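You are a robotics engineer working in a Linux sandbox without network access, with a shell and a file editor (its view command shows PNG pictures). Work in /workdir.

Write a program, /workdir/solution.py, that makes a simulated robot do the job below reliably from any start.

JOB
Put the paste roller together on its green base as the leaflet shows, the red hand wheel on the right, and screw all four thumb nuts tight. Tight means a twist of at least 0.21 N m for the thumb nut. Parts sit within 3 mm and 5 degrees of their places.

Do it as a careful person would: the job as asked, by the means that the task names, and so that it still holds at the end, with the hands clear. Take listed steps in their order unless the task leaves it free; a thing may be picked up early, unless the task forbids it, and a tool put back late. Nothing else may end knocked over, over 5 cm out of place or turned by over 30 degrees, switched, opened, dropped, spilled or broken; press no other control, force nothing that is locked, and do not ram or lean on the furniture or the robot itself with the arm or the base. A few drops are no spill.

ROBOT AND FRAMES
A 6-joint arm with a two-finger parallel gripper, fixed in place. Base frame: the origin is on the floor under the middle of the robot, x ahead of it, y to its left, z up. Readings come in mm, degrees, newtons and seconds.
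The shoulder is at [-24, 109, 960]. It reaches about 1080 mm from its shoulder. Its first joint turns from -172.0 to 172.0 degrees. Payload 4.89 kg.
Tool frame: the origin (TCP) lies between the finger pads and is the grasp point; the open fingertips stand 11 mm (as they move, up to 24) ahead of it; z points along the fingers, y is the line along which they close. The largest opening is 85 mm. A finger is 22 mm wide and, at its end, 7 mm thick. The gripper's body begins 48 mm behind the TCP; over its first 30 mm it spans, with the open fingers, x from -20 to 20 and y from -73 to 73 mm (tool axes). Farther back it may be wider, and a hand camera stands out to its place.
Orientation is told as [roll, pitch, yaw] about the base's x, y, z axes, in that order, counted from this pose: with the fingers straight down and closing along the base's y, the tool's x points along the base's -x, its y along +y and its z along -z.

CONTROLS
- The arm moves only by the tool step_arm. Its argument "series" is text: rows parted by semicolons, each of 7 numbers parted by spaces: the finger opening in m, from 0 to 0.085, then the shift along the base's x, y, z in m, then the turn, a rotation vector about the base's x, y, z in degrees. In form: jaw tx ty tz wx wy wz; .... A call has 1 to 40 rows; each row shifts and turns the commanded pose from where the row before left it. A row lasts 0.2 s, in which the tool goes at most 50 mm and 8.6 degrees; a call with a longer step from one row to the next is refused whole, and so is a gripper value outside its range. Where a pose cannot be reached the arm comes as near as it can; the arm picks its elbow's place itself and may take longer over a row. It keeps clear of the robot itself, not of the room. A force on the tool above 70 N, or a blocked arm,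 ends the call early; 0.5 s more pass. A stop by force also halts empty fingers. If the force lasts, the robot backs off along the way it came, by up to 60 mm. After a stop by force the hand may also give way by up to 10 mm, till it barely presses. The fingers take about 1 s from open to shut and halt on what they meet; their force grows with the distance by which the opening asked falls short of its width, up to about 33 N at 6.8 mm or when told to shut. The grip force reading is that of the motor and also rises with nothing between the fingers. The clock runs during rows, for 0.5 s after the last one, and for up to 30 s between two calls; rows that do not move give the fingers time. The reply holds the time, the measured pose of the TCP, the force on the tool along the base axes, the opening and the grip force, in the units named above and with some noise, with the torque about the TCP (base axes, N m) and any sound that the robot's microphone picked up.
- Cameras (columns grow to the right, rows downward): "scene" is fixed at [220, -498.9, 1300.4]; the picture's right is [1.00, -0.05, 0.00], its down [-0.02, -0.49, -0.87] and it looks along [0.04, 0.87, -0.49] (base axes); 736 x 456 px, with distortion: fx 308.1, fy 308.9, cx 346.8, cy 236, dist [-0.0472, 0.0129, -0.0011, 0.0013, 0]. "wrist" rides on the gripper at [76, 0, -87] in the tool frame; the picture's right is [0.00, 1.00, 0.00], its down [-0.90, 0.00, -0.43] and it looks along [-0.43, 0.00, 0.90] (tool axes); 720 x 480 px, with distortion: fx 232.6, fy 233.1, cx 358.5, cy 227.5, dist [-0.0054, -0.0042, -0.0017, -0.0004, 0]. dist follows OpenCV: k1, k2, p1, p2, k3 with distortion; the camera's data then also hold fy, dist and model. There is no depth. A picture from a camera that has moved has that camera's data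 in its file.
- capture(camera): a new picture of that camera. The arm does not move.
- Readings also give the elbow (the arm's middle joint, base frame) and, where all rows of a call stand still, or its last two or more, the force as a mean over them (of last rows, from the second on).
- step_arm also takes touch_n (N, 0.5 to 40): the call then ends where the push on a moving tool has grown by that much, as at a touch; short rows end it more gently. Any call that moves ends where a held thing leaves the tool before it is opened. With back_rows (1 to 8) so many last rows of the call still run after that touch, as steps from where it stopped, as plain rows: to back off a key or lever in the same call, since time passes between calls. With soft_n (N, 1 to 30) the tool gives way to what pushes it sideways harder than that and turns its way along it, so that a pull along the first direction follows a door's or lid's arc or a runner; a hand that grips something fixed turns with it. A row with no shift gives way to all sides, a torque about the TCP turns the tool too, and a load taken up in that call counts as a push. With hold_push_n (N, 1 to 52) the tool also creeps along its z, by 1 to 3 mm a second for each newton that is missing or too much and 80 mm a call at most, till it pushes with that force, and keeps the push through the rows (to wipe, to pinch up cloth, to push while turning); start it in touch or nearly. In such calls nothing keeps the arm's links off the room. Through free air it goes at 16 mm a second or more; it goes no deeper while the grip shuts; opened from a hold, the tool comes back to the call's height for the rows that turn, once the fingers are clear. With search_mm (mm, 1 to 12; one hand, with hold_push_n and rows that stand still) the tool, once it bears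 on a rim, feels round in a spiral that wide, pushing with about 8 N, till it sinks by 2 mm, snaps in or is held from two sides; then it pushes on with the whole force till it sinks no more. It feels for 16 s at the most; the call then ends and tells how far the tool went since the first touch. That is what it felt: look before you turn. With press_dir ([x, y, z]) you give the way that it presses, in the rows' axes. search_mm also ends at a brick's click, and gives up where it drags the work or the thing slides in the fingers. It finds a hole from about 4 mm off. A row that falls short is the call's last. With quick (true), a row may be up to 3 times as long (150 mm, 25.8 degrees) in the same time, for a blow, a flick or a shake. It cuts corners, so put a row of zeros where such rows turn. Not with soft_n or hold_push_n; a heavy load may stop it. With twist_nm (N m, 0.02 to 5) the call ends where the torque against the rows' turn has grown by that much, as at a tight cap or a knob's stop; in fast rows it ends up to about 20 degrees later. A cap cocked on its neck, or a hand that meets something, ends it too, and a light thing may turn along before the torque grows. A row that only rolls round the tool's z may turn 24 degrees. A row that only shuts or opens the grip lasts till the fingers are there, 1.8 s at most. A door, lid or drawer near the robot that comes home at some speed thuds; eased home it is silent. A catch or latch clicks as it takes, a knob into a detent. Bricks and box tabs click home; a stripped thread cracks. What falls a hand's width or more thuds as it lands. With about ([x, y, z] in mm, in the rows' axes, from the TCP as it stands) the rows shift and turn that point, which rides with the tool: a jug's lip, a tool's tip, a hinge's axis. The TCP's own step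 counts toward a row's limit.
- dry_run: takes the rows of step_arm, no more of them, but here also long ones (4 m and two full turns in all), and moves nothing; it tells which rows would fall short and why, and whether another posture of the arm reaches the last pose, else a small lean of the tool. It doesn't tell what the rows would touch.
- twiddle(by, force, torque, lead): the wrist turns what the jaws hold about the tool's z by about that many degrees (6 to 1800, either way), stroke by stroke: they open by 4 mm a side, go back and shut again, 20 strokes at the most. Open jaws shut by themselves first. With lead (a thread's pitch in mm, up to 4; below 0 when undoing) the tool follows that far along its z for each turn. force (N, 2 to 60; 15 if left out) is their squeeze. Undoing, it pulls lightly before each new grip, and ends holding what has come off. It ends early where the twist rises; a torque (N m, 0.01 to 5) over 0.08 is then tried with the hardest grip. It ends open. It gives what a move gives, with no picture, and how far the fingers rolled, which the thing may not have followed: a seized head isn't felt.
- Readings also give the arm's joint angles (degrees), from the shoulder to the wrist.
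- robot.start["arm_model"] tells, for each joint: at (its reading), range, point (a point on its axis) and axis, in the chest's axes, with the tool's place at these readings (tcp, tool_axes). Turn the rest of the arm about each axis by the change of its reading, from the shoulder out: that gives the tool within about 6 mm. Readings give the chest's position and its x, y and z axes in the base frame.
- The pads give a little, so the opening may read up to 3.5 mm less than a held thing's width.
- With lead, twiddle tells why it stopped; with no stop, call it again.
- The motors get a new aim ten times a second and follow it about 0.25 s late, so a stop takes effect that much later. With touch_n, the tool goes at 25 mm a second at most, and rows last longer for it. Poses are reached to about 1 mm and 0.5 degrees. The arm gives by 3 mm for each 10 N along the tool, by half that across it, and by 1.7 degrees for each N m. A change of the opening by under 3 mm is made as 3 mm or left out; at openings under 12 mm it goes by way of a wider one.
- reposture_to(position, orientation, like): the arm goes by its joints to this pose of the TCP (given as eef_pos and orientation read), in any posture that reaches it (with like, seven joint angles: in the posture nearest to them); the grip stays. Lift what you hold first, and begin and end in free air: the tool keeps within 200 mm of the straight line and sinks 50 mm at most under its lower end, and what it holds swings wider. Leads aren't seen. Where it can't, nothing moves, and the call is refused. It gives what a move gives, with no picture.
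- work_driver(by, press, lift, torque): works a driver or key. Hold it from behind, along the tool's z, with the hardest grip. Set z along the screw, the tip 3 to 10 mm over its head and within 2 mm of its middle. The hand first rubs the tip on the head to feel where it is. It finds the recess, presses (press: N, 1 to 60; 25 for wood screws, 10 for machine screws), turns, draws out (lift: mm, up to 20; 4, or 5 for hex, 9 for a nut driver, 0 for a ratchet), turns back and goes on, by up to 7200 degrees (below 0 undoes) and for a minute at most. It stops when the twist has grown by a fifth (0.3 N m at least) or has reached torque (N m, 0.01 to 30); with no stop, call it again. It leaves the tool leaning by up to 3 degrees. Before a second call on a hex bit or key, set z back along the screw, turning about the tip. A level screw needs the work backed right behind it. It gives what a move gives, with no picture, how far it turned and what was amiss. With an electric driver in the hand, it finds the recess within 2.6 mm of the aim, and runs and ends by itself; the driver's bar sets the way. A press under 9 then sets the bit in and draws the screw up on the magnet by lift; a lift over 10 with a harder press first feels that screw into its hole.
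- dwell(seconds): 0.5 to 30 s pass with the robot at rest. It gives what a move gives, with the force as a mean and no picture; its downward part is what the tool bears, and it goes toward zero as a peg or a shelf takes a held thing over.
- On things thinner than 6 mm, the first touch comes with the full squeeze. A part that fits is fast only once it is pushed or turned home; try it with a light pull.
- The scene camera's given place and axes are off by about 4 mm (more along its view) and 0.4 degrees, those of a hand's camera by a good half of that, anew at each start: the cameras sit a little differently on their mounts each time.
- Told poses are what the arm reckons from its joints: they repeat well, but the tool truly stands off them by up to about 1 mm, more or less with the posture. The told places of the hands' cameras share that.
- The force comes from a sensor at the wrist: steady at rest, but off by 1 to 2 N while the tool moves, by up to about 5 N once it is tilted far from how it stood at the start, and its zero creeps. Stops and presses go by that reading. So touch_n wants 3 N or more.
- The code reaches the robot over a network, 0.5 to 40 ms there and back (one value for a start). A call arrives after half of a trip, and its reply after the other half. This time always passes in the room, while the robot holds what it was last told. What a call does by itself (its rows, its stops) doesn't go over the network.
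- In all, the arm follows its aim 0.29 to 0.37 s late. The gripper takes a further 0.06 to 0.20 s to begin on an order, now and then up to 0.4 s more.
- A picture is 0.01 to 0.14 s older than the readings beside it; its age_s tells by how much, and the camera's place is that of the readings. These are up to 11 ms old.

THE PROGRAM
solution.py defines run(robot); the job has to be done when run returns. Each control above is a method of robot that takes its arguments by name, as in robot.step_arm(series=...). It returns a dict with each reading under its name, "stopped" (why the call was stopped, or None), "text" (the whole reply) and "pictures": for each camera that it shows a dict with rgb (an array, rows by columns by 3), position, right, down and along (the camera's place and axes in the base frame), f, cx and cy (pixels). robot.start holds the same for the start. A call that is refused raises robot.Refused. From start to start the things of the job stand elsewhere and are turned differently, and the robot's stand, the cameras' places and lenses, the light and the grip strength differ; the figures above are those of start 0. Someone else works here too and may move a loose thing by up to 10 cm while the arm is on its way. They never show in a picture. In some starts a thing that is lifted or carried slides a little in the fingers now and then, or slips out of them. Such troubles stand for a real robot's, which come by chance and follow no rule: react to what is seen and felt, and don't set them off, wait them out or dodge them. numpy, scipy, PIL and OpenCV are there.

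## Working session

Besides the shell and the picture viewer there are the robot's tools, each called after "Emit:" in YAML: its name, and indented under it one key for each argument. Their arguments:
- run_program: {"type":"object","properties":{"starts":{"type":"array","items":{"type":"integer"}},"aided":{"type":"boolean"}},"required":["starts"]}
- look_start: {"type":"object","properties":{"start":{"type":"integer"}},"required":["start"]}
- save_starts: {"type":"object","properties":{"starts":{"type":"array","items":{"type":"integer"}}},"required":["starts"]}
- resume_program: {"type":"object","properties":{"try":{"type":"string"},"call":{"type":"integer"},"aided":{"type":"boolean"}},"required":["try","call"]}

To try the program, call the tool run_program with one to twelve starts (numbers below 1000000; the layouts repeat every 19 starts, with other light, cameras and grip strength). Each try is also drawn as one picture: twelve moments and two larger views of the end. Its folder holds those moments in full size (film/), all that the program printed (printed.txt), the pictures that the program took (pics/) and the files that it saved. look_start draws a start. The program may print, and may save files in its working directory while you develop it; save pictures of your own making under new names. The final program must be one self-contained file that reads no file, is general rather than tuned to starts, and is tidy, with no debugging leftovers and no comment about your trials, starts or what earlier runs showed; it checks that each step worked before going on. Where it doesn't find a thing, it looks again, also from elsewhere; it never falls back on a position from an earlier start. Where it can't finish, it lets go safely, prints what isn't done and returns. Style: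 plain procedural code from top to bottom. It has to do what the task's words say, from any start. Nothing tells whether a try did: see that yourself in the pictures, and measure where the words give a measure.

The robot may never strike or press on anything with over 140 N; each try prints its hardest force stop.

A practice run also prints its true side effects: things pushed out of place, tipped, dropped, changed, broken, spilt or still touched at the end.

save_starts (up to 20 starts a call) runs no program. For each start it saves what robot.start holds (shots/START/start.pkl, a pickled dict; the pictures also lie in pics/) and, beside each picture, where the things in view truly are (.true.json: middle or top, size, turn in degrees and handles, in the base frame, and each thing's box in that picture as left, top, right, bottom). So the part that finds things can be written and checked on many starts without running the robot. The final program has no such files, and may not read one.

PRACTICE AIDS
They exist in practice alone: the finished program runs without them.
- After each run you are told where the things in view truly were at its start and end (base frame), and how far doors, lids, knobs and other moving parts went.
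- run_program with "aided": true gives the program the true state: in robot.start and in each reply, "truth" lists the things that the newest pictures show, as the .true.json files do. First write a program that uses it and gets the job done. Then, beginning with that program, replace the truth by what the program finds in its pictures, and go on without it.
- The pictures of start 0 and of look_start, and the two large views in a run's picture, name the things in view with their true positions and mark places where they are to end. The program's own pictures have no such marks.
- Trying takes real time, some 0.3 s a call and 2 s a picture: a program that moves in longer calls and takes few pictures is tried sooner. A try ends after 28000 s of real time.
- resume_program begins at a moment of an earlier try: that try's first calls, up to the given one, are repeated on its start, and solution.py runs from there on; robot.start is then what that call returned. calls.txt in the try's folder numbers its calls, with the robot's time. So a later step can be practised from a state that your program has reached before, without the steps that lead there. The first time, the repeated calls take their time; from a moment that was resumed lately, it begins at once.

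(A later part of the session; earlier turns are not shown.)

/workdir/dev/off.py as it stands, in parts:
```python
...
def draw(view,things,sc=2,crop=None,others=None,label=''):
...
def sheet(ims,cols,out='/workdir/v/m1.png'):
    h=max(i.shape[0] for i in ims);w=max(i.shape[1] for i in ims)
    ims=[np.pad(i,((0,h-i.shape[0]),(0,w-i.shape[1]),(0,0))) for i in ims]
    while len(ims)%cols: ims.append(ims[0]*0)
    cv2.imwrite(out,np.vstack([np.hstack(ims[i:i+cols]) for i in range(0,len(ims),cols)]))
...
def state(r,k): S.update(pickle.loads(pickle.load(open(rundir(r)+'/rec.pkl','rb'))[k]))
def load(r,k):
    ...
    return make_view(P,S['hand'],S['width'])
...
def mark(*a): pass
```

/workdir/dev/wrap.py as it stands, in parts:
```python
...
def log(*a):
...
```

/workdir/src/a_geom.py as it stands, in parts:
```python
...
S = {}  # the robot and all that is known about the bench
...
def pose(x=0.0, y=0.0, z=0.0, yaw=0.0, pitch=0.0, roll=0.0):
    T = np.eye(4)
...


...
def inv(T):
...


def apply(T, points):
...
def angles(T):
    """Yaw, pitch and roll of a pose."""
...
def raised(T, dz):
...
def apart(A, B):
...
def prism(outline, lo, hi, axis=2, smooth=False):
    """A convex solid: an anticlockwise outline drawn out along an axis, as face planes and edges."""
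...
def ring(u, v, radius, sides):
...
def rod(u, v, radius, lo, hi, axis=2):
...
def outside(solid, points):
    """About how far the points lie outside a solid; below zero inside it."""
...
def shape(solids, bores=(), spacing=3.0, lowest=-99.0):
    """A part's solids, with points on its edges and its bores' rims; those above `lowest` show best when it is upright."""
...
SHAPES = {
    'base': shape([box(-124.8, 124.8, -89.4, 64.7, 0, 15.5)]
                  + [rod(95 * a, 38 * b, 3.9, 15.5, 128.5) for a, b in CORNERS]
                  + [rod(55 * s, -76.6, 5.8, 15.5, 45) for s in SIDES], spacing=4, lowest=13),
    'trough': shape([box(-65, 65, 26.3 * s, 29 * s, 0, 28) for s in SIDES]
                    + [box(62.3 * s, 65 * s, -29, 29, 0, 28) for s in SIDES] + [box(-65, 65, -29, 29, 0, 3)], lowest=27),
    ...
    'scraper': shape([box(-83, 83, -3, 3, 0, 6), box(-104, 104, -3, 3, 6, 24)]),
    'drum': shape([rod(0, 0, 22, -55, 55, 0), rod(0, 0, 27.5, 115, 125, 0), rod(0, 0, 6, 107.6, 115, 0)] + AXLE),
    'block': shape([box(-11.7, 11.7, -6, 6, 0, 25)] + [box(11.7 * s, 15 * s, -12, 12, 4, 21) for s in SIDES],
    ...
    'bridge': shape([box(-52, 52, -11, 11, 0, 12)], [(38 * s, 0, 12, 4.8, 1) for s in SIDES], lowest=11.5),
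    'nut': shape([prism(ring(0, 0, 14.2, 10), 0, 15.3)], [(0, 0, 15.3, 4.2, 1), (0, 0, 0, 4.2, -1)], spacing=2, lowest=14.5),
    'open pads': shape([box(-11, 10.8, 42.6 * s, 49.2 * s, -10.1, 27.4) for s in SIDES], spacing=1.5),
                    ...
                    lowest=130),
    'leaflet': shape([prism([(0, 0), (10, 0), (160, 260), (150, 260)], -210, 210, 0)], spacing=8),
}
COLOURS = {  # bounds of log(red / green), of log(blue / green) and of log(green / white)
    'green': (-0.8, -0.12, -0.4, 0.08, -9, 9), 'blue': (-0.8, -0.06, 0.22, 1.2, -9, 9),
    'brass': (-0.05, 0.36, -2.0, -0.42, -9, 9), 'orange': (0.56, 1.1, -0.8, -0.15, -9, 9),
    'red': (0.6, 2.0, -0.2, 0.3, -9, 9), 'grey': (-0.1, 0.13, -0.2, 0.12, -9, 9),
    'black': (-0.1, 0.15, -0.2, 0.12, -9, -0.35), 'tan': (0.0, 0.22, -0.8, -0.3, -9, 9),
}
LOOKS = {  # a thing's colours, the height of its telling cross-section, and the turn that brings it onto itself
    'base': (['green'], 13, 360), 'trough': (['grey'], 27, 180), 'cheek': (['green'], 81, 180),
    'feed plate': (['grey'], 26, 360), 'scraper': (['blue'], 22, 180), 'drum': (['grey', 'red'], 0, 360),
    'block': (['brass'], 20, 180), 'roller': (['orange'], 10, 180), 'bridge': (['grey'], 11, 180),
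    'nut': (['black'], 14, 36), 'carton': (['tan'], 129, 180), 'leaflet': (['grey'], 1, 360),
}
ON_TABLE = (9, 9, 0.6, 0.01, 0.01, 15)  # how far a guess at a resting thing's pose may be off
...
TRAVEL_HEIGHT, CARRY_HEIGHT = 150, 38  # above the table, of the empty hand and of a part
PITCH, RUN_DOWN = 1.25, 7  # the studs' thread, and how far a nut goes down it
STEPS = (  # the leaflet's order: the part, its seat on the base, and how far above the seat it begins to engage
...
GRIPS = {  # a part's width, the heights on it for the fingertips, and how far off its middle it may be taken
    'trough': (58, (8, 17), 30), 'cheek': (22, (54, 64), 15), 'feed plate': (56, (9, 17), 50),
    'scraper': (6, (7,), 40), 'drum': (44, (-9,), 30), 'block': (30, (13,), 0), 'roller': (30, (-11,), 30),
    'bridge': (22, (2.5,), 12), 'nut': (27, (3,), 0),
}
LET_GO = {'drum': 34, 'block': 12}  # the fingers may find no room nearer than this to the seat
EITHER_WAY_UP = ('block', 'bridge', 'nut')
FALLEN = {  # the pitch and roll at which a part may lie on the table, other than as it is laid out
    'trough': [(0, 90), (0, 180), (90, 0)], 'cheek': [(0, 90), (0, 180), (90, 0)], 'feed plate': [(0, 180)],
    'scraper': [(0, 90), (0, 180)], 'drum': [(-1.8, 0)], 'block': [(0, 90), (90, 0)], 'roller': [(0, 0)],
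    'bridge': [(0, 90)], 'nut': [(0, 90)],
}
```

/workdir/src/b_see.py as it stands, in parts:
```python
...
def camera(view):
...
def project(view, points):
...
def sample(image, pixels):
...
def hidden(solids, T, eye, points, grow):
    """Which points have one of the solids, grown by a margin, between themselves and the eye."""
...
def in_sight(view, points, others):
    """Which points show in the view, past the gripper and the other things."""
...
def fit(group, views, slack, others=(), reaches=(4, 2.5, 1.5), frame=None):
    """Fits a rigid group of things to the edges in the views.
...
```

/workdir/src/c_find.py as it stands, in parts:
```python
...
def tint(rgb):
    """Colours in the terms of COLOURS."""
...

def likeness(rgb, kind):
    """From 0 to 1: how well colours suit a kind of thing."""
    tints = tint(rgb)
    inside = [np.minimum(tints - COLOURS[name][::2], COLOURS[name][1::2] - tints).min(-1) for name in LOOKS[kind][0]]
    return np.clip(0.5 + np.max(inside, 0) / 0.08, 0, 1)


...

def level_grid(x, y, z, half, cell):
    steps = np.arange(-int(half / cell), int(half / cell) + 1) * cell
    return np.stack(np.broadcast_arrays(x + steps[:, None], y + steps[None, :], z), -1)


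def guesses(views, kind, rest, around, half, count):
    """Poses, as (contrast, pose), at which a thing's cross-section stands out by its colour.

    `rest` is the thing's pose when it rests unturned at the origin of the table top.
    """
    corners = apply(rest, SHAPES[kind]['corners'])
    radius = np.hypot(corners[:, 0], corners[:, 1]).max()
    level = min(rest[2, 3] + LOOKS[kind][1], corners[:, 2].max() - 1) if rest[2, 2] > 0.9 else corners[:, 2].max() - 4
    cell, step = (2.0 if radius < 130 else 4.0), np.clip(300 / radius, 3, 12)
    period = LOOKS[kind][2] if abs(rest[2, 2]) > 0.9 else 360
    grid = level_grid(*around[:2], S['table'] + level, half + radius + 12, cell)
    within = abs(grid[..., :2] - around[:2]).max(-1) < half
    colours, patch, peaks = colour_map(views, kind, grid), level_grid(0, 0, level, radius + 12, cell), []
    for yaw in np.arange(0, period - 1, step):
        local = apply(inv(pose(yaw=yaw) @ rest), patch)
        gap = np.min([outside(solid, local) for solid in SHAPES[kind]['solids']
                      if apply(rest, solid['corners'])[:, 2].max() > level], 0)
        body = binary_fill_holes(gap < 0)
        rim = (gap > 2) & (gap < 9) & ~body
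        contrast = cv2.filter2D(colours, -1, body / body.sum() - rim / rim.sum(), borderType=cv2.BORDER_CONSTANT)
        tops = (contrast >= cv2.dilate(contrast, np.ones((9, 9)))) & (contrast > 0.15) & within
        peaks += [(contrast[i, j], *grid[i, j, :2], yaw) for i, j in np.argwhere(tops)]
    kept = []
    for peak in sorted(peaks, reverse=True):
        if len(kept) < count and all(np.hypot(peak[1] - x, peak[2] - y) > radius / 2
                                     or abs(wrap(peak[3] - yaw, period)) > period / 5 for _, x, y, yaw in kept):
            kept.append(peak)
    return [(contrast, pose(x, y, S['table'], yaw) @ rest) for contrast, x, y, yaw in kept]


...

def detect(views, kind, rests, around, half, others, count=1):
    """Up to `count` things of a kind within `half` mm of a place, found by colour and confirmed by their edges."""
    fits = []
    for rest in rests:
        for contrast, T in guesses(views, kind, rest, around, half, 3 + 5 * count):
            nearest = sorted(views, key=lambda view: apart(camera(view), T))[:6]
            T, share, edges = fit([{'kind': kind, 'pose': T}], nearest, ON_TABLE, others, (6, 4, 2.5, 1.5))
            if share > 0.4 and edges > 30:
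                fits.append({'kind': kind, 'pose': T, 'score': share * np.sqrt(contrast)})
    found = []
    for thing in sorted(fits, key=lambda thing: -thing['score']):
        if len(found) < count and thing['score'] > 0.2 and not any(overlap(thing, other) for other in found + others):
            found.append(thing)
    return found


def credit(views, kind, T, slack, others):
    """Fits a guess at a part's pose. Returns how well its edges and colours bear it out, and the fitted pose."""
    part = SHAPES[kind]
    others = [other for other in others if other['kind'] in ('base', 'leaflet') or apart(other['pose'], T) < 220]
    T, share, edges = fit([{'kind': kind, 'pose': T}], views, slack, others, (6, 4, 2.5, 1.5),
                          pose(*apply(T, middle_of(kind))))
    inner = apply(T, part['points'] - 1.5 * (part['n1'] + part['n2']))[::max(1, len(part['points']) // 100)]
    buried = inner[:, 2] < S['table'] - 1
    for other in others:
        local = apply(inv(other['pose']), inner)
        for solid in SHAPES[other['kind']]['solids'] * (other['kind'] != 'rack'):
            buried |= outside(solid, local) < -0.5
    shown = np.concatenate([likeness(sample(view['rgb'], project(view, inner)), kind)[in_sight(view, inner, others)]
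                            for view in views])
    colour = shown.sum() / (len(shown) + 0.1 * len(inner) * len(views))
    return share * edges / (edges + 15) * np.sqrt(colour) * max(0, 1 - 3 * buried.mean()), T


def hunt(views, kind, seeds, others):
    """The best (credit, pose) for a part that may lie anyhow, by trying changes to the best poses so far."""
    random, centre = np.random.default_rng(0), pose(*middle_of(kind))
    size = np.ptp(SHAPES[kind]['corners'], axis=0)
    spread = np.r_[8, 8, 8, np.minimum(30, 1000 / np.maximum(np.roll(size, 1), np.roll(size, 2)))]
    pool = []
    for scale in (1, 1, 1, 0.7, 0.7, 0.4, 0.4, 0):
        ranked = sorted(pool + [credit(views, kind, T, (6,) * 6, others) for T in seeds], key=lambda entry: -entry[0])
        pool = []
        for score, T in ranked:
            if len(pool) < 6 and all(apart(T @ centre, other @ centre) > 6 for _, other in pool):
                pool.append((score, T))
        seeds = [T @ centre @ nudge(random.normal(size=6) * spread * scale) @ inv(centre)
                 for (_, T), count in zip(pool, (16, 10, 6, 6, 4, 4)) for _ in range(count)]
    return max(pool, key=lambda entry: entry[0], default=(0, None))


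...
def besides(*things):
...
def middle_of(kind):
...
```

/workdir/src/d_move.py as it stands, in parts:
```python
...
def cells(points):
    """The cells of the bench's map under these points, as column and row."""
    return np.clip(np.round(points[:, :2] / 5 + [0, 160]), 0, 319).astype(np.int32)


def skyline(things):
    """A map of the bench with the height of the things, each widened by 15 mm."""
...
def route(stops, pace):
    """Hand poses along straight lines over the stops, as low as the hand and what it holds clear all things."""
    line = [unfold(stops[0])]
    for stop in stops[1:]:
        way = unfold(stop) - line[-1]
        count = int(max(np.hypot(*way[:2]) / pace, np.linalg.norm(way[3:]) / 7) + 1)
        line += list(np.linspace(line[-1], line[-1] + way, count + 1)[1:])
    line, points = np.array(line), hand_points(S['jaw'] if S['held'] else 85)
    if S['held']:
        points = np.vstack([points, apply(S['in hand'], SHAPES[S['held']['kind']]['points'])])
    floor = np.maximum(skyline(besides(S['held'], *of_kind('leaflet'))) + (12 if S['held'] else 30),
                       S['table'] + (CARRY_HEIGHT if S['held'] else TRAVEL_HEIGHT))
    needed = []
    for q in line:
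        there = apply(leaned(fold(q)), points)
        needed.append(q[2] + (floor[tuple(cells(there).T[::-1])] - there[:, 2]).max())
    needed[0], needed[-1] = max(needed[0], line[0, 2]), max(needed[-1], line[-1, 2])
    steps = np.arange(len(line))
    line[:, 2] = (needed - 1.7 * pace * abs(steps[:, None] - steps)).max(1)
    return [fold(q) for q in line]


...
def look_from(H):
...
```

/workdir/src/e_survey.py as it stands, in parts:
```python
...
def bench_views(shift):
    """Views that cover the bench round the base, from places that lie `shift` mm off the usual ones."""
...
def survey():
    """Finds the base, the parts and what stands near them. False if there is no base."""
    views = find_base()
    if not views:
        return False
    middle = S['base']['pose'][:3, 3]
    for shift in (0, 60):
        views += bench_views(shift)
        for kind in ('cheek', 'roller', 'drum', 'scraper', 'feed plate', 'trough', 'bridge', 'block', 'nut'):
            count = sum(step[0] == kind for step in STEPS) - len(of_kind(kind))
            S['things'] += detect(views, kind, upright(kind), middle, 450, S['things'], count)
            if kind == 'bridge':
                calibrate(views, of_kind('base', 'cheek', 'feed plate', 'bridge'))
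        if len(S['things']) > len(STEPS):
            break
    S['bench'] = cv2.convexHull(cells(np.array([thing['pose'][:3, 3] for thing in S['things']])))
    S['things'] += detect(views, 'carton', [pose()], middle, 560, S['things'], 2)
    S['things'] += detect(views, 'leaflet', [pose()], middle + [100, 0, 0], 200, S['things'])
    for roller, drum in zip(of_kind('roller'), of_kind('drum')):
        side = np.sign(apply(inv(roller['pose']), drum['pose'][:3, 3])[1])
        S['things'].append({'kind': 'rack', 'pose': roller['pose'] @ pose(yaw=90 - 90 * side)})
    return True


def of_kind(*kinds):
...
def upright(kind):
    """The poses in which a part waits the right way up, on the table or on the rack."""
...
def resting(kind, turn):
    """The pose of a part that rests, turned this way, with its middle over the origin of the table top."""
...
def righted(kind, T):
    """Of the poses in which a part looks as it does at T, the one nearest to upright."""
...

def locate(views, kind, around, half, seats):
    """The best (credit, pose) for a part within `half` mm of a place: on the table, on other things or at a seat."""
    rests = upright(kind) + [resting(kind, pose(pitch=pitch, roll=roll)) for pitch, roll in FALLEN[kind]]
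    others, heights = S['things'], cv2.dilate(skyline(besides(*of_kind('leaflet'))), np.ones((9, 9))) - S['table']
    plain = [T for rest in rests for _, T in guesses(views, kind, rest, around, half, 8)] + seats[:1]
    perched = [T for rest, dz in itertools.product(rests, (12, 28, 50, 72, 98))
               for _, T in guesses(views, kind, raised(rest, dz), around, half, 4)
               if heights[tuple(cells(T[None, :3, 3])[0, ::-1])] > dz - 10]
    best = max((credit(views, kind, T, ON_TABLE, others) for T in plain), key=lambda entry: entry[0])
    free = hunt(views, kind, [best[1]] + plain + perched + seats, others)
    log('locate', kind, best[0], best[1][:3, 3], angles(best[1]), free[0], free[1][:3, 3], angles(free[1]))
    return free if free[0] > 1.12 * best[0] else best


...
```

View /workdir/v/m1.png

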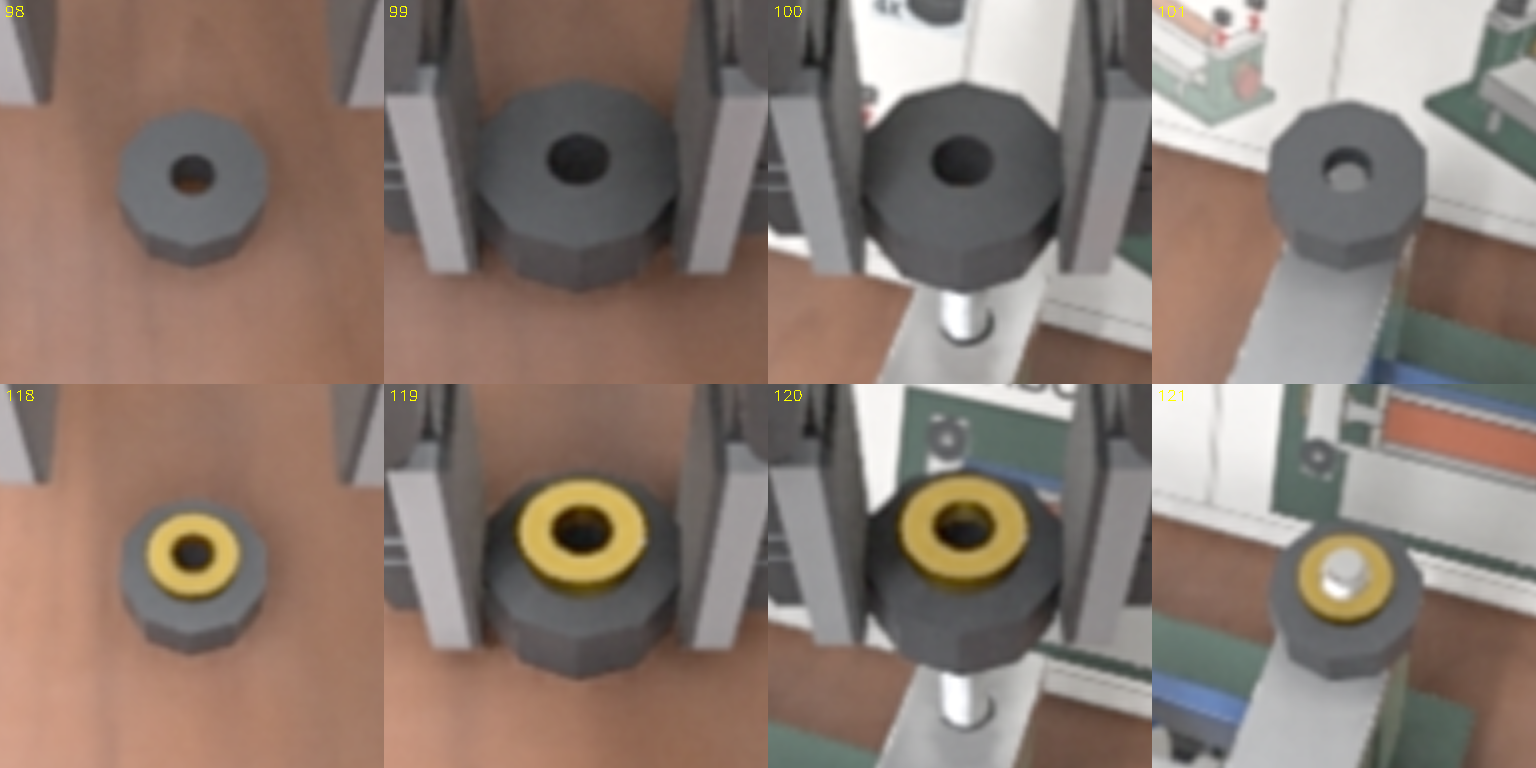

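View /workdir/v/m2.png

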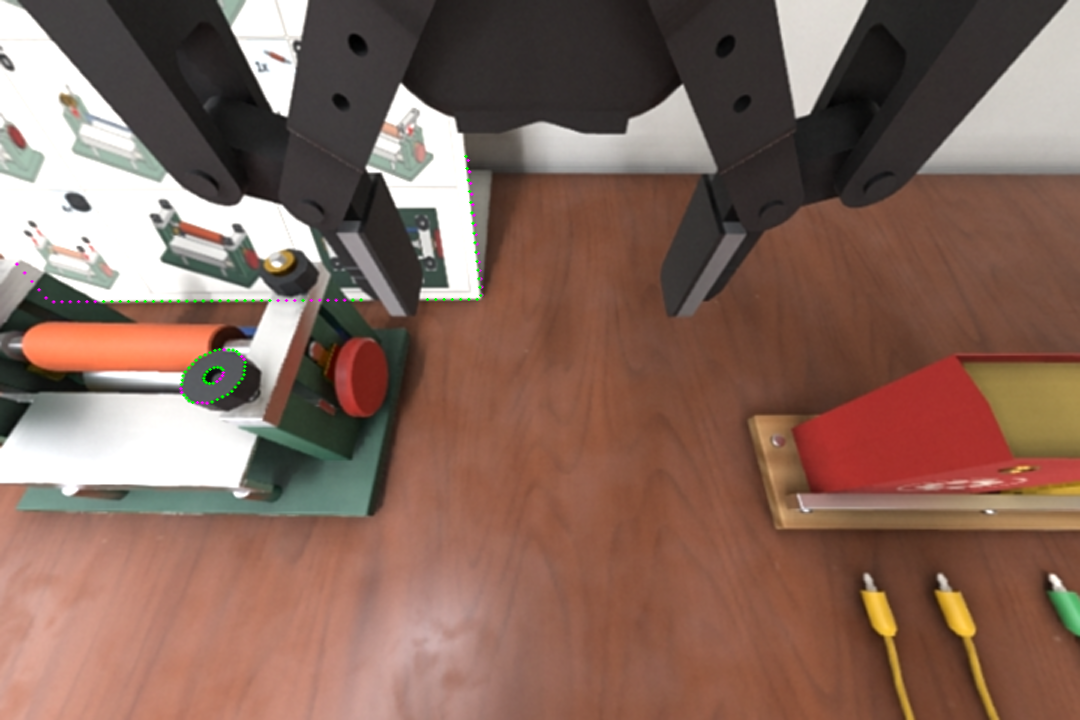

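```bash
cd /workdir; grep -B3 -E "TRUE (new.*, (1[0-9][0-9]|[89][0-9])\) |held.*tilt 1[0-9][0-9])" runs/01[789]*/log.txt runs/020*/log.txt | grep -E "pic|TRUE" | sed 's/runs.//; s/.log.txt//; s/rel.*//' | awk '/pic/{p=$NF} /TRUE/ && /(1[0-9][0-9]|[89][0-9])\)? *$/{print p, $0}' | cut -c1-100
```

```text
74 019_start35:TRUE new ('thumb nut', 637.0, 295.0, 753.0, 66.0, 90) 
53 020_start0:TRUE new ('bridge', 803.0, -91.0, 746.0, -69.0, 180) 
69 020_start0:TRUE held off bridge [-0.31 -0.17 -1.83] tilt 180
70 020_start0:TRUE new ('bridge', 795.0, 64.0, 844.0, -93.0, 180) 
21 020_start14:TRUE new ('side cheek', 886.0, -76.0, 757.0, 101.0, 81) 
29 020_start14:TRUE new ('side cheek', 886.0, -79.0, 757.0, 101.0, 81) 
62 020_start14:TRUE new ('side cheek', 885.0, -82.0, 757.0, 102.0, 81) 
101 020_start14:TRUE new ('side cheek', 885.0, -85.0, 757.0, 103.0, 81) 
56 020_start3:TRUE new ('bearing block', 738.0, -11.0, 755.0, -176.0, 90) 
65 020_start3:TRUE held off bearing block [-1.41  0.6   1.37] tilt 180
66 020_start3:TRUE new ('bearing block', 731.0, -107.0, 753.0, 60.0, 180) 
68 020_start3:TRUE held off bearing block [-0.49 -0.01  0.36] tilt 180
69 020_start3:TRUE new ('bearing block', 795.0, 46.0, 810.0, 89.0, 180) 
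86 020_start3:TRUE new ('bridge', 723.0, 294.0, 746.0, 89.0, 180) 
87 020_start3:TRUE new ('bridge', 722.0, 299.0, 746.0, 85.0, 180) 
92 020_start3:TRUE held off bridge [-0.19 -0.7   0.1 ] tilt 180
93 020_start3:TRUE new ('bridge', 796.0, 45.0, 844.0, 89.0, 180) 
114 020_start3:TRUE new ('thumb nut', 584.0, 77.0, 748.0, 61.0, 180) 
115 020_start3:TRUE new ('thumb nut', 634.0, 19.0, 747.0, 85.0, 180) 
120 020_start3:TRUE held off thumb nut [ 0.89 -0.03  2.55] tilt 180
121 020_start3:TRUE new ('thumb nut', 833.0, 45.0, 857.0, 95.0, 180) 
21 020_start4:TRUE new ('side cheek', 816.0, -22.0, 751.0, 74.0, 90) 
27 020_start4:TRUE new ('side cheek', 813.0, -34.0, 792.0, 120.0, 90) 
49 020_start4:TRUE new ('paste drum', 694.0, 430.0, 772.0, -5.0, 99) 
53 020_start4:TRUE new ('paste drum', 694.0, 429.0, 772.0, -4.0, 100) 
54 020_start4:TRUE new ('paste drum', 695.0, 431.0, 784.0, 6.0, 109) 
59 020_start4:TRUE held off paste drum [-0.95  0.28 -0.27] tilt 109
60 020_start4:TRUE new ('paste drum', 824.0, 156.0, 792.0, -94.0, 108) 
101 020_start4:TRUE new ('bridge', 705.0, 308.0, 759.0, 114.0, 165) 
110 020_start4:TRUE held off bridge [-0.22 -0.32 -0.76] tilt 179
111 020_start4:TRUE new ('bridge', 819.0, 69.0, 844.0, 87.0, 180) 
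25 020_start7:TRUE new ('feed plate', 736.0, 35.0, 768.0, -98.0, 90) 
```

```bash
cd /workdir/dev; cat > t18.py <<'P'
from off import *
ims=[]
for k,kind,h in [(k,'block',48) for k in (66,67,68,69,70,71,72,73)]+[(k,'bridge',96) for k in (90,91,93,94)]:
    v=load('020_3',k)
    n=min(of_kind(kind),key=lambda t:apart(t['pose'],v['hand']))
    c=project(v,apply(n['pose'],middle_of(kind)));c=v['size']-1-c
    ims.append(draw({**v,'rgb':255*(v['rgb']/255)**0.8*0.8},[],144/h,(c[0]-h,c[1]-h,c[0]+h,c[1]+h),label=str(k)))
sheet(ims,4)
P
python t18.py
```

```text
Traceback (most recent call last):
  File "/workdir/dev/t18.py", line 7, in <module>
    ims.append(draw({**v,'rgb':255*(v['rgb']/255)**0.8*0.8},[],144/h,(c[0]-h,c[1]-h,c[0]+h,c[1]+h),label=str(k)))
               ~~~~^^^^^^^^^^^^^^^^^^^^^^^^^^^^^^^^^^^^^^^^^^^^^^^^^^^^^^^^^^^^^^^^^^^^^^^^^^^^^^^^^^^^^^^^^^^^^
  File "/workdir/dev/off.py", line 37, in draw
    return cv2.putText(im.copy(),label,(4,16),0,0.5,(0,255,255))
           ~~~~~~~~~~~^^^^^^^^^^^^^^^^^^^^^^^^^^^^^^^^^^^^^^^^^^
cv2.error: OpenCV(4.12.0) :-1: error: (-5:Bad argument) in function 'putText'
> Overload resolution failed:
>  - Layout of the output array img is incompatible with cv::Mat
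>  - Expected Ptr<cv::UMat> for argument 'img'
```

View /workdir/v/m1.png

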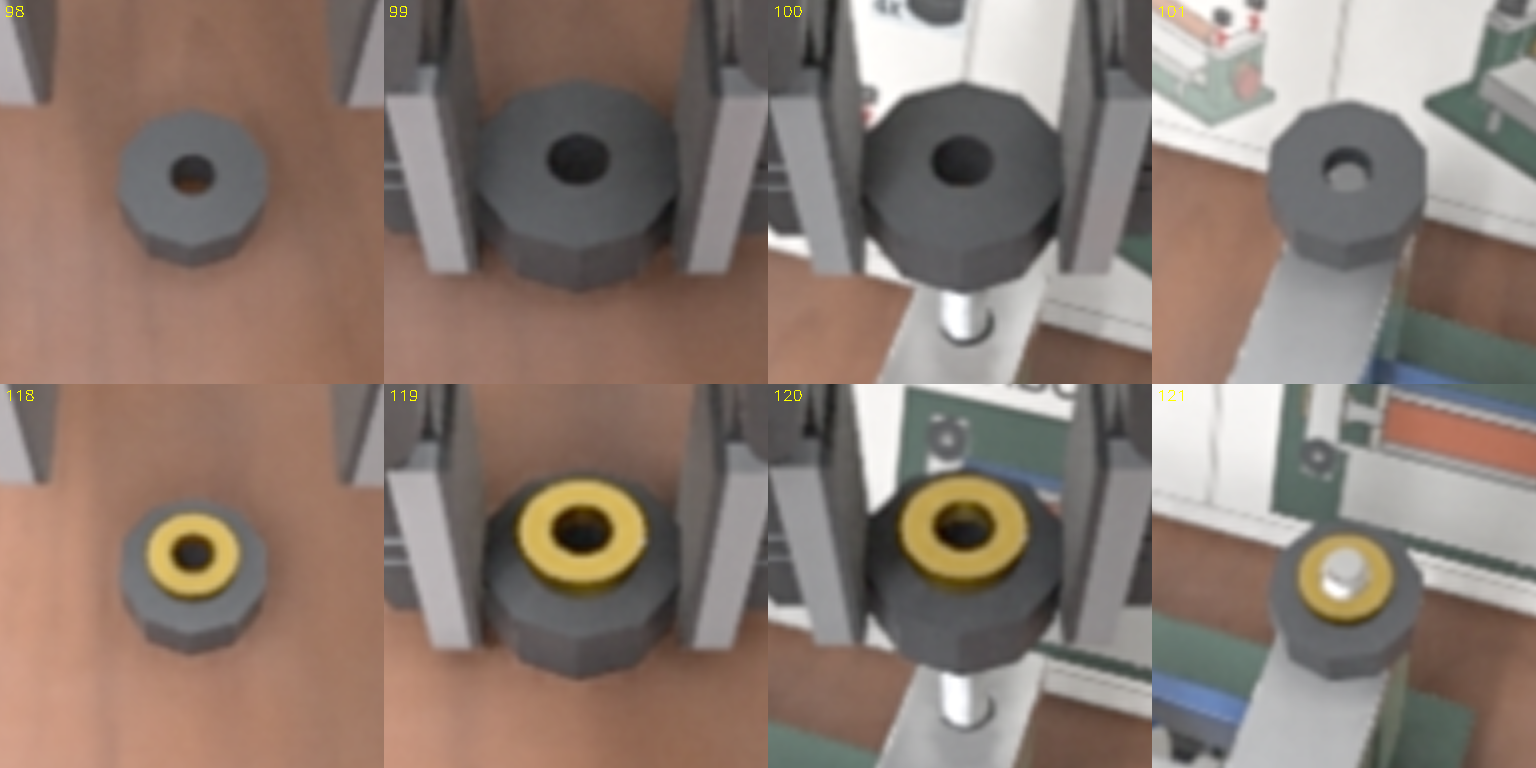

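```bash
cd /workdir/dev; sed -i "s/c=v\['size'\]-1-c/c=np.clip(v['size']-1-c,h,v['size']-h)/" t18.py; python t18.py && echo ok
```

```text
ok
```

View /workdir/v/m1.png

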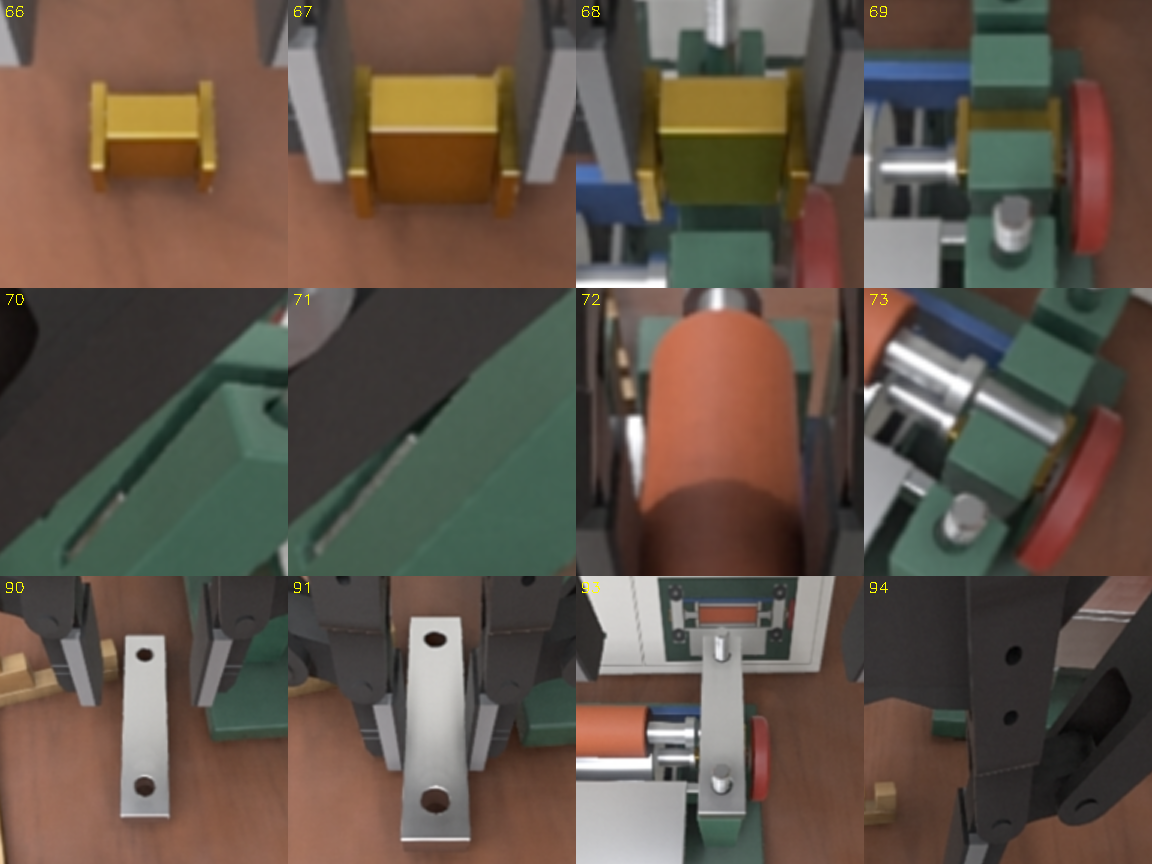

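```bash
cd /workdir
awk '/TURN cheek/{n++} n>=1&&n<=3' runs/020_start14/log.txt | grep -A7 "^TURN" | grep -v "\.pic\|MARK" | sed 's/; the comm.*//' | cut -c1-170; awk '/found drum/{n++} n==1' runs/020_start4/log.txt | grep -v "\.pic\|MARK" | sed 's/; the comm.*//' | cut -c1-170 | head -14
```

```text
TURN cheek 0.4 [-6.61  6.61 41.  ] [ 45.  -0. -90.] 82.0 94.0
  .66 186.7 [879.8, -75.9, 812.2] [-12.7, -44.6, 20.4] F [1.8, -0.7, -1.2] T [0.1, 0.02, 0.1] w 84.7 0.1
refit cheek [0.55 0.77 0.51] [ 0.    0.   -0.04] 0.85 257
  .68 189.4 [880.2, -74.7, 781.5] [-12.3, -45.0, 20.1] F [0.7, 0.6, -1.6] T [0.05, -0.11, 0.02] w 85.1 0.1 stopped in row 10: TOUCH
grip 85.1 0.1
BAD grip
  .69 190.4 [880.1, -75.0, 781.5] [-12.7, -44.8, 20.4] F [1.1, -0.2, -1.6] T [0.09, -0.08, 0.06] w 85.1 0.2
--
TURN cheek 1.42 [-3.24  5.91 41.  ] [ 30.  -0. -90.] 82.0 94.0
  .77 222.0 [882.5, -76.5, 812.6] [-11.1, -28.9, 16.5] F [0.5, -0.5, -0.5] T [0.07, 0.0, 0.04] w 84.7 0.0
refit cheek [-0.23  0.51 -0.07] [ 0.   -0.    0.13] 0.83 259
  .79 224.7 [881.7, -76.1, 780.1] [-10.9, -28.9, 16.9] F [0.3, -0.3, -0.5] T [0.04, -0.03, 0.03] w 84.7 0.0 stopped in row 10: TOUCH
grip 84.7 0.0
BAD grip
  .80 225.7 [881.8, -75.9, 780.5] [-11.1, -28.9, 17.0] F [0.7, -0.4, -0.8] T [0.07, 0.0, 0.02] w 84.7 0.1
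--
TURN cheek 1.53 [-21.61   6.61  41.  ] [ 45.  -0. -90.] 82.0 94.0
  .94 294.6 [864.6, -81.0, 814.3] [-12.9, -43.9, 20.1] F [1.1, -0.5, -1.9] T [0.09, -0.12, 0.06] w 84.7 0.1
refit cheek [-0.03  0.45 -0.14] [ 0.   -0.    0.35] 0.89 257
  .96 297.3 [864.7, -81.0, 781.0] [-12.4, -44.0, 19.9] F [0.7, 0.0, -2.3] T [0.05, -0.16, 0.04] w 85.1 0.6 stopped in row 10: TOUCH
grip 85.1 0.6
BAD grip
  .97 298.4 [864.8, -80.9, 781.5] [-12.7, -44.1, 20.1] F [0.7, 0.1, -2.4] T [0.03, -0.19, 0.02] w 85.1 0.6
found drum [693.87 429.63 771.62] [-4.88 -0.   -0.  ] 0.44
TURN drum 18.43 [-28.22   0.    25.83] [  0. -15.   0.] 44.0 49.0
  .166 414.4 [657.2, 432.5, 847.8] [0.0, -14.9, -5.2] F [0.2, -0.9, 1.1] T [0.1, 0.08, 0.07] w 49.2 0.1
refit drum [-0.28 -0.15  0.42] [-0.   -0.    0.01] 0.62 229
  .168 417.4 [657.0, 432.1, 798.2] [0.0, -14.9, -5.2] F [0.2, -0.9, 0.9] T [0.1, 0.07, 0.07] w 49.2 0.1
  .169 418.8 [657.0, 432.1, 798.4] [0.0, -14.9, -5.2] F [0.1, -1.0, 1.0] T [0.14, 0.07, 0.09] w 42.4 21.5
grip 42.4 21.5
TRUE new ('paste drum', 694.0, 429.0, 772.0, -4.0, 100) rel [-257.36 -146.69   32.07]
held [-0.26  0.04 -0.25] [ 0.08 -0.26  0.66] 0.63
place 10.89 [827.47 -70.65 767.43] [803.17 -56.67 793.57  -7.44 -12.73   0.   -30.67]
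PUT drum
  .171 422.8 [656.9, 432.7, 841.0] [0.0, -14.9, -5.2] F [-0.4, -1.0, -2.0] T [0.12, 0.02, 0.07] w 42.4 21.2
  .172 424.7 [682.8, 347.4, 863.6] [0.0, -14.7, -9.5] F [0.3, -0.6, 0.0] T [0.05, 0.06, 0.06] w 34.8 0.0 stopped in row 7: the held thing left the tool
AGAIN drum
```

```bash
cd /workdir/dev; cat > t18.py <<'P'
from off import *
import off
# nut dimensions from upside-down views
V=[load('020_3',k) for k in (115,116,117,118)];state('020_3',119);n=min(of_kind('nut'),key=lambda t:apart(t['pose'],S['hand']));T0=n['pose'].copy();T0[2,3]=S['table']
for hc,rc in itertools.product((2.5,3,3.5,4,4.5),(8,8.5,9)):
    SHAPES['nut']=shape([prism(ring(0,0,14.2,10),hc,15.3),rod(0,0,rc,0,hc)],[(0,0,15.3,4.2,1),(0,0,0,4.2,-1)],spacing=2,lowest=14.5)
    T,s,e=fit([{'kind':'nut','pose':T0@pose(z=15.3,roll=180)}],V,(9,9,3,.01,.01,15))
    print(hc,rc,round(s,2),round(T[2,3]-S['table'],1),end=' | ')
P
python t18.py
```

```text
2.5 8 0.9 15.7 | 2.5 8.5 0.89 15.5 | 2.5 9 0.83 15.2 | 3 8 0.93 16.0 | 3 8.5 0.91 15.8 | 3 9 0.84 15.6 | 3.5 8 0.93 16.2 | 3.5 8.5 0.92 16.1 | 3.5 9 0.84 16.0 | 4 8 0.93 16.5 | 4 8.5 0.93 16.4 | 4 9 0.82 16.4 | 4.5 8 0.93 16.7 | 4.5 8.5 0.93 16.7 | 4.5 9 0.82 16.8 | 
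```

```bash
cd /workdir && cat > /tmp/ed.py <<'P'
def edit(p, *pairs):
    s=open(p).read()
    for a,b in pairs:
        if isinstance(a,tuple):
            i=s.index(a[0]); j=s.index(a[1],i) if a[1] else len(s); s=s[:i]+b+s[j:]
        else:
            assert s.count(a)==1,(p,a,s.count(a)); s=s.replace(a,b)
    open(p,'w').write(s)
P
cp /tmp/ed.py dev/ed.py; PYTHONPATH=dev python - <<'P'
from ed import edit
edit('src/a_geom.py',
 ("shape([rod(0, 0, 22, -55, 55, 0), rod(0, 0, 27.5, 115, 125, 0), ","shape([rod(0, 0, 27.5, 115, 125, 0), rod(0, 0, 22, -55, 55, 0), "),
 ("""shape([prism(ring(0, 0, 14.2, 10), 0, 15.3)], [(0, 0, 15.3, 4.2, 1), (0, 0, 0, 4.2, -1)], spacing=2, lowest=14.5),""",
  """shape([prism(ring(0, 0, 14.2, 10), 3, 15.3), rod(0, 0, 8, 0, 3)], [(0, 0, 15.3, 4.2, 1), (0, 0, 0, 4.2, -1)],
                 spacing=2, lowest=14.5),"""),
 ("""shape([prism([(0, 0), (10, 0), (160, 260), (150, 260)], -210, 210, 0)], spacing=8),""",
  """shape([prism(np.add([(0, 0), (10, 0), (25, 26), (15, 26)], (15 * k, 26 * k)), -210, 210, 0)
                      for k in range(10)], spacing=8),"""),
 ("LOOKS = {  # a thing's colours, the height of its telling cross-section, and the turn that brings it onto itself",
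  "LOOKS = {  # the colours of a thing's first solid and of the rest, the height of a telling section, and its symmetry"),
 ("(['grey', 'red'], 0, 360)","(['red', 'grey'], 0, 360)"),
 ("(['orange'], 10, 180)","(['orange', 'grey'], 10, 180)"),
 ("(['black'], 14, 36)","(['black', 'brass'], 14, 36)"),
 ("('block', 'bridge', 'nut')","('block', 'bridge')"),
 (("    'trough': [(0, 90), (0, 180)","}\n"),"""    'trough': [(0, 90), (0, 180), (90, 0)], 'cheek': [(0, 90), (0, 180), (90, 0)], 'block': [(0, 90), (90, 0)],
    'feed plate': [(0, 90), (0, -90), (0, 180)], 'scraper': [(0, 90), (0, 180), (90, 0)], 'drum': [(-1.8, 0)],
    'roller': [(0, 0)], 'bridge': [(0, 90), (90, 0)], 'nut': [(0, 90), (0, 180)],
"""))
edit('src/c_find.py',
 (("def likeness(rgb, kind):","def level_grid"),'''def likeness(rgb, names):
    """From 0 to 1: how well colours suit one of these names."""
    tints = tint(rgb)
    inside = [np.minimum(tints - COLOURS[name][::2], COLOURS[name][1::2] - tints).min(-1) for name in names]
    return np.clip(0.5 + np.max(inside, 0) / 0.08, 0, 1)


def colour_map(views, names, grid):
    """The likeness at a grid of places, as a mean over the views that show them."""
    points = grid.reshape(-1, 3)
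    total, weights = np.zeros(len(points)), np.full(len(points), 1e-7)
    for view in views:
        weight = in_sight(view, points, ()) / ((points - camera(view)[:3, 3]) ** 2).sum(1)
        total += weight * likeness(sample(view['rgb'], project(view, grid)), names).ravel()
        weights += weight
    return (total / weights).reshape(grid.shape[:2]).astype(np.float32)


'''),
 ("""    within = abs(grid[..., :2] - around[:2]).max(-1) < half
    colours, patch, peaks = colour_map(views, kind, grid), level_grid(0, 0, level, radius + 12, cell), []
""","""    within = (abs(grid[..., :2] - around[:2]).max(-1) < half) & (on_map(S['bench'], grid) > -STRAY)
    colours = colour_map(views, LOOKS[kind][0][:1 if kind == 'roller' else 2], grid)
    patch, peaks = level_grid(0, 0, level, radius + 12, cell), []
"""),
 ("""            nearest = sorted(views, key=lambda view: apart(camera(view), T))[:6]
            T, share, edges = fit([{'kind': kind, 'pose': T}], nearest, ON_TABLE""","""            T, share, edges = fit([{'kind': kind, 'pose': T}], nearest(views, T), ON_TABLE"""),
 ("def detect(views",'''def nearest(views, T):
    return sorted(views, key=lambda view: apart(camera(view), T))[:6]


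def detect(views'''),
 (("def credit(views","def hunt("),'''def credit(views, kind, T, slack):
    """Fits a guess at a part's pose. Returns how well its edges and colours bear it out, and the fitted pose."""
    part, names, views = SHAPES[kind], LOOKS[kind][0], nearest(views, T)
    others = [other for other in S['things'] if other['kind'] in ('base', 'leaflet') or apart(other['pose'], T) < 220]
    T, share, edges = fit([{'kind': kind, 'pose': T}], views, slack, others, (6, 4, 2.5, 1.5),
                          pose(*apply(T, middle_of(kind))))
    inner = apply(T, part['points'] - 1.4 * (part['n1'] + part['n2']))[::max(1, len(part['points']) // 100)]
    amiss = (inner[:, 2] < S['table'] - 1) | (on_map(S['bench'], inner.mean(0)) < -STRAY)
    for other in others:
        local = apply(inv(other['pose']), inner)
        for solid in SHAPES[other['kind']]['solids'] * (other['kind'] != 'rack'):
            amiss |= outside(solid, local) < -0.5
    in_first, shown = outside(part['solids'][0], apply(inv(T), inner)) < 0, []
    for view in views:
        eye, rgb = camera(view)[:3, 3], sample(view['rgb'], project(view, inner))
        first = hidden(part['solids'][:1], T, eye, inner, 0) & ~(in_first & hidden(part['solids'][1:], T, eye, inner, 0))
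        shown += list(np.where(first, likeness(rgb, names[:1]), likeness(rgb, names[-1:]))[in_sight(view, inner, others)])
    colour = sum(shown) / (len(shown) + 0.1 * len(inner) * len(views))
    return share * edges / (edges + 15) * np.sqrt(colour) * max(0, 1 - 3 * amiss.mean()), T


'''),
 ("def hunt(views, kind, seeds, others):","def hunt(views, kind, seeds):"),
 ("credit(views, kind, T, (6,) * 6, others)","credit(views, kind, T, (6,) * 6)"))
edit('src/a_geom.py',("PITCH, RUN_DOWN =","STRAY = 130  # how far outside the area in which the parts were laid out one may get to\nPITCH, RUN_DOWN ="))
edit('src/d_move.py',
 ("np.round(points[:, :2] / 5 + [0, 160]), 0, 319).astype(np.int32)\n","""np.round(points[..., :2] / 5 + [0, 160]), 0, 319).astype(np.int32)


def on_map(values, points):
    return values[cells(points)[..., 1], cells(points)[..., 0]]
"""),
 ("skyline(besides(S['held'], *of_kind('leaflet')))","skyline(besides(S['held']))"),
 ("floor[tuple(cells(there).T[::-1])]","on_map(floor, there)"))
edit('src/e_survey.py',
 ("""    S['bench'] = cv2.convexHull(cells(np.array([thing['pose'][:3, 3] for thing in S['things']])))
""","""    outline = cv2.convexHull(cells(np.array([thing['pose'][:3, 3] for thing in S['things']])))
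"""),
 ("""    for roller, drum in zip(""","""    S['bench'] = np.array([[5 * cv2.pointPolygonTest(outline, (x, y), True) for x in range(320)] for y in range(320)])
    S['bench'][skyline(of_kind('leaflet')) > S['table'] + 80] = -2 * STRAY
    for roller, drum in zip("""),
 (("def locate(",None),'''def locate(views, kind, around, half, likely):
    """The best (credit, pose) for a part within `half` mm of a place: on the table, on other things or as is likely."""
    rests = upright(kind) + [resting(kind, pose(pitch=pitch, roll=roll)) for pitch, roll in FALLEN[kind]]
    heights = cv2.dilate(skyline(besides(*of_kind('leaflet'))), np.ones((9, 9))) - S['table']
    plain = [T for rest in rests for _, T in guesses(views, kind, rest, around, half, 8)] + likely[:1]
    perched = [T for rest, dz in itertools.product(rests, (12, 28, 50, 72, 98))
               for _, T in guesses(views, kind, raised(rest, dz), around, min(half, 260), 4)
               if on_map(heights, T[:3, 3]) > dz - 10]
    best = max((credit(views, kind, T, ON_TABLE) for T in plain), key=lambda entry: entry[0])
    free = hunt(views, kind, [best[1]] + plain + perched + likely)
    log('locate', kind, best[0], best[1][:3, 3], angles(best[1]), free[0], free[1][:3, 3], angles(free[1]))
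    return free if free[0] > 1.12 * best[0] else best


def follow_moved(views, place):
    """Finds those loose parts near a place anew that the views no longer show where they were."""
    for thing in of_kind(*GRIPS):
        if not thing.get('placed') and apart(thing['pose'], place) < 220:
            _, share, edges = fit([thing], views, ON_TABLE, besides(thing))
            if share < 0.4 and edges > 60:
                S['things'] = besides(thing)
                found = detect(views, thing['kind'], upright(thing['kind']), thing['pose'][:3, 3], 110, S['things'])
                S['things'] += [new for new in found if new['score'] > 0.45] or [thing]
                log('BAD moved', thing['kind'], share, thing['pose'][:3, 3], S['things'][-1]['pose'][:3, 3])


def views_round(place, spots):
    above = pose(min(place[0, 3], S['base']['pose'][0, 3] + 10), place[1, 3], S['table'] + 190)
    if place[2, 3] > S['table'] + 100 > S['hand'][2, 3] - 60:
        above = raised(above, 60)
    return [look_from(above @ pose(*spot)) for spot in spots]


def find_again(kind, last, seats):
    """Looks for a part: above its last pose, all round that, then over the whole bench. None if it isn't found.

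    A find counts once two fresh views bear it out.
    """
    place, views = last @ pose(*middle_of(kind)), []
    for half, spots in ((160, ((0, -55, 0, 30), (0, 55, 0, -30), (-45, 0, 0, 0))),
                        (260, ((-40, -150, 0, 0), (-120, 0, 0, 0), (-40, 150, 0, 0))), (600, None)):
        views += views_round(place, spots) if spots else bench_views(30)
        mark('locate %s' % kind)
        follow_moved(views, place)
        score, T = locate(views, kind, place[:3, 3], half, seats + [last])
        if score > 0.3:
            views += views_round(T @ pose(*middle_of(kind)), ((-10, -35, 0, -20), (-10, 35, 0, 20)))
            score = credit(views[-2:], kind, T, (0.3,) * 6)[0]
            log('found' if score > (0.33 if kind == 'drum' else 0.42) else 'found not', kind, apply(T, middle_of(kind)), angles(righted(kind, T)), score)
            if score > (0.33 if kind == 'drum' else 0.42):
                S['things'].append({'kind': kind, 'pose': righted(kind, T)})
                return S['things'][-1]
    return None
'''))
P
```

```text
(no output)
```

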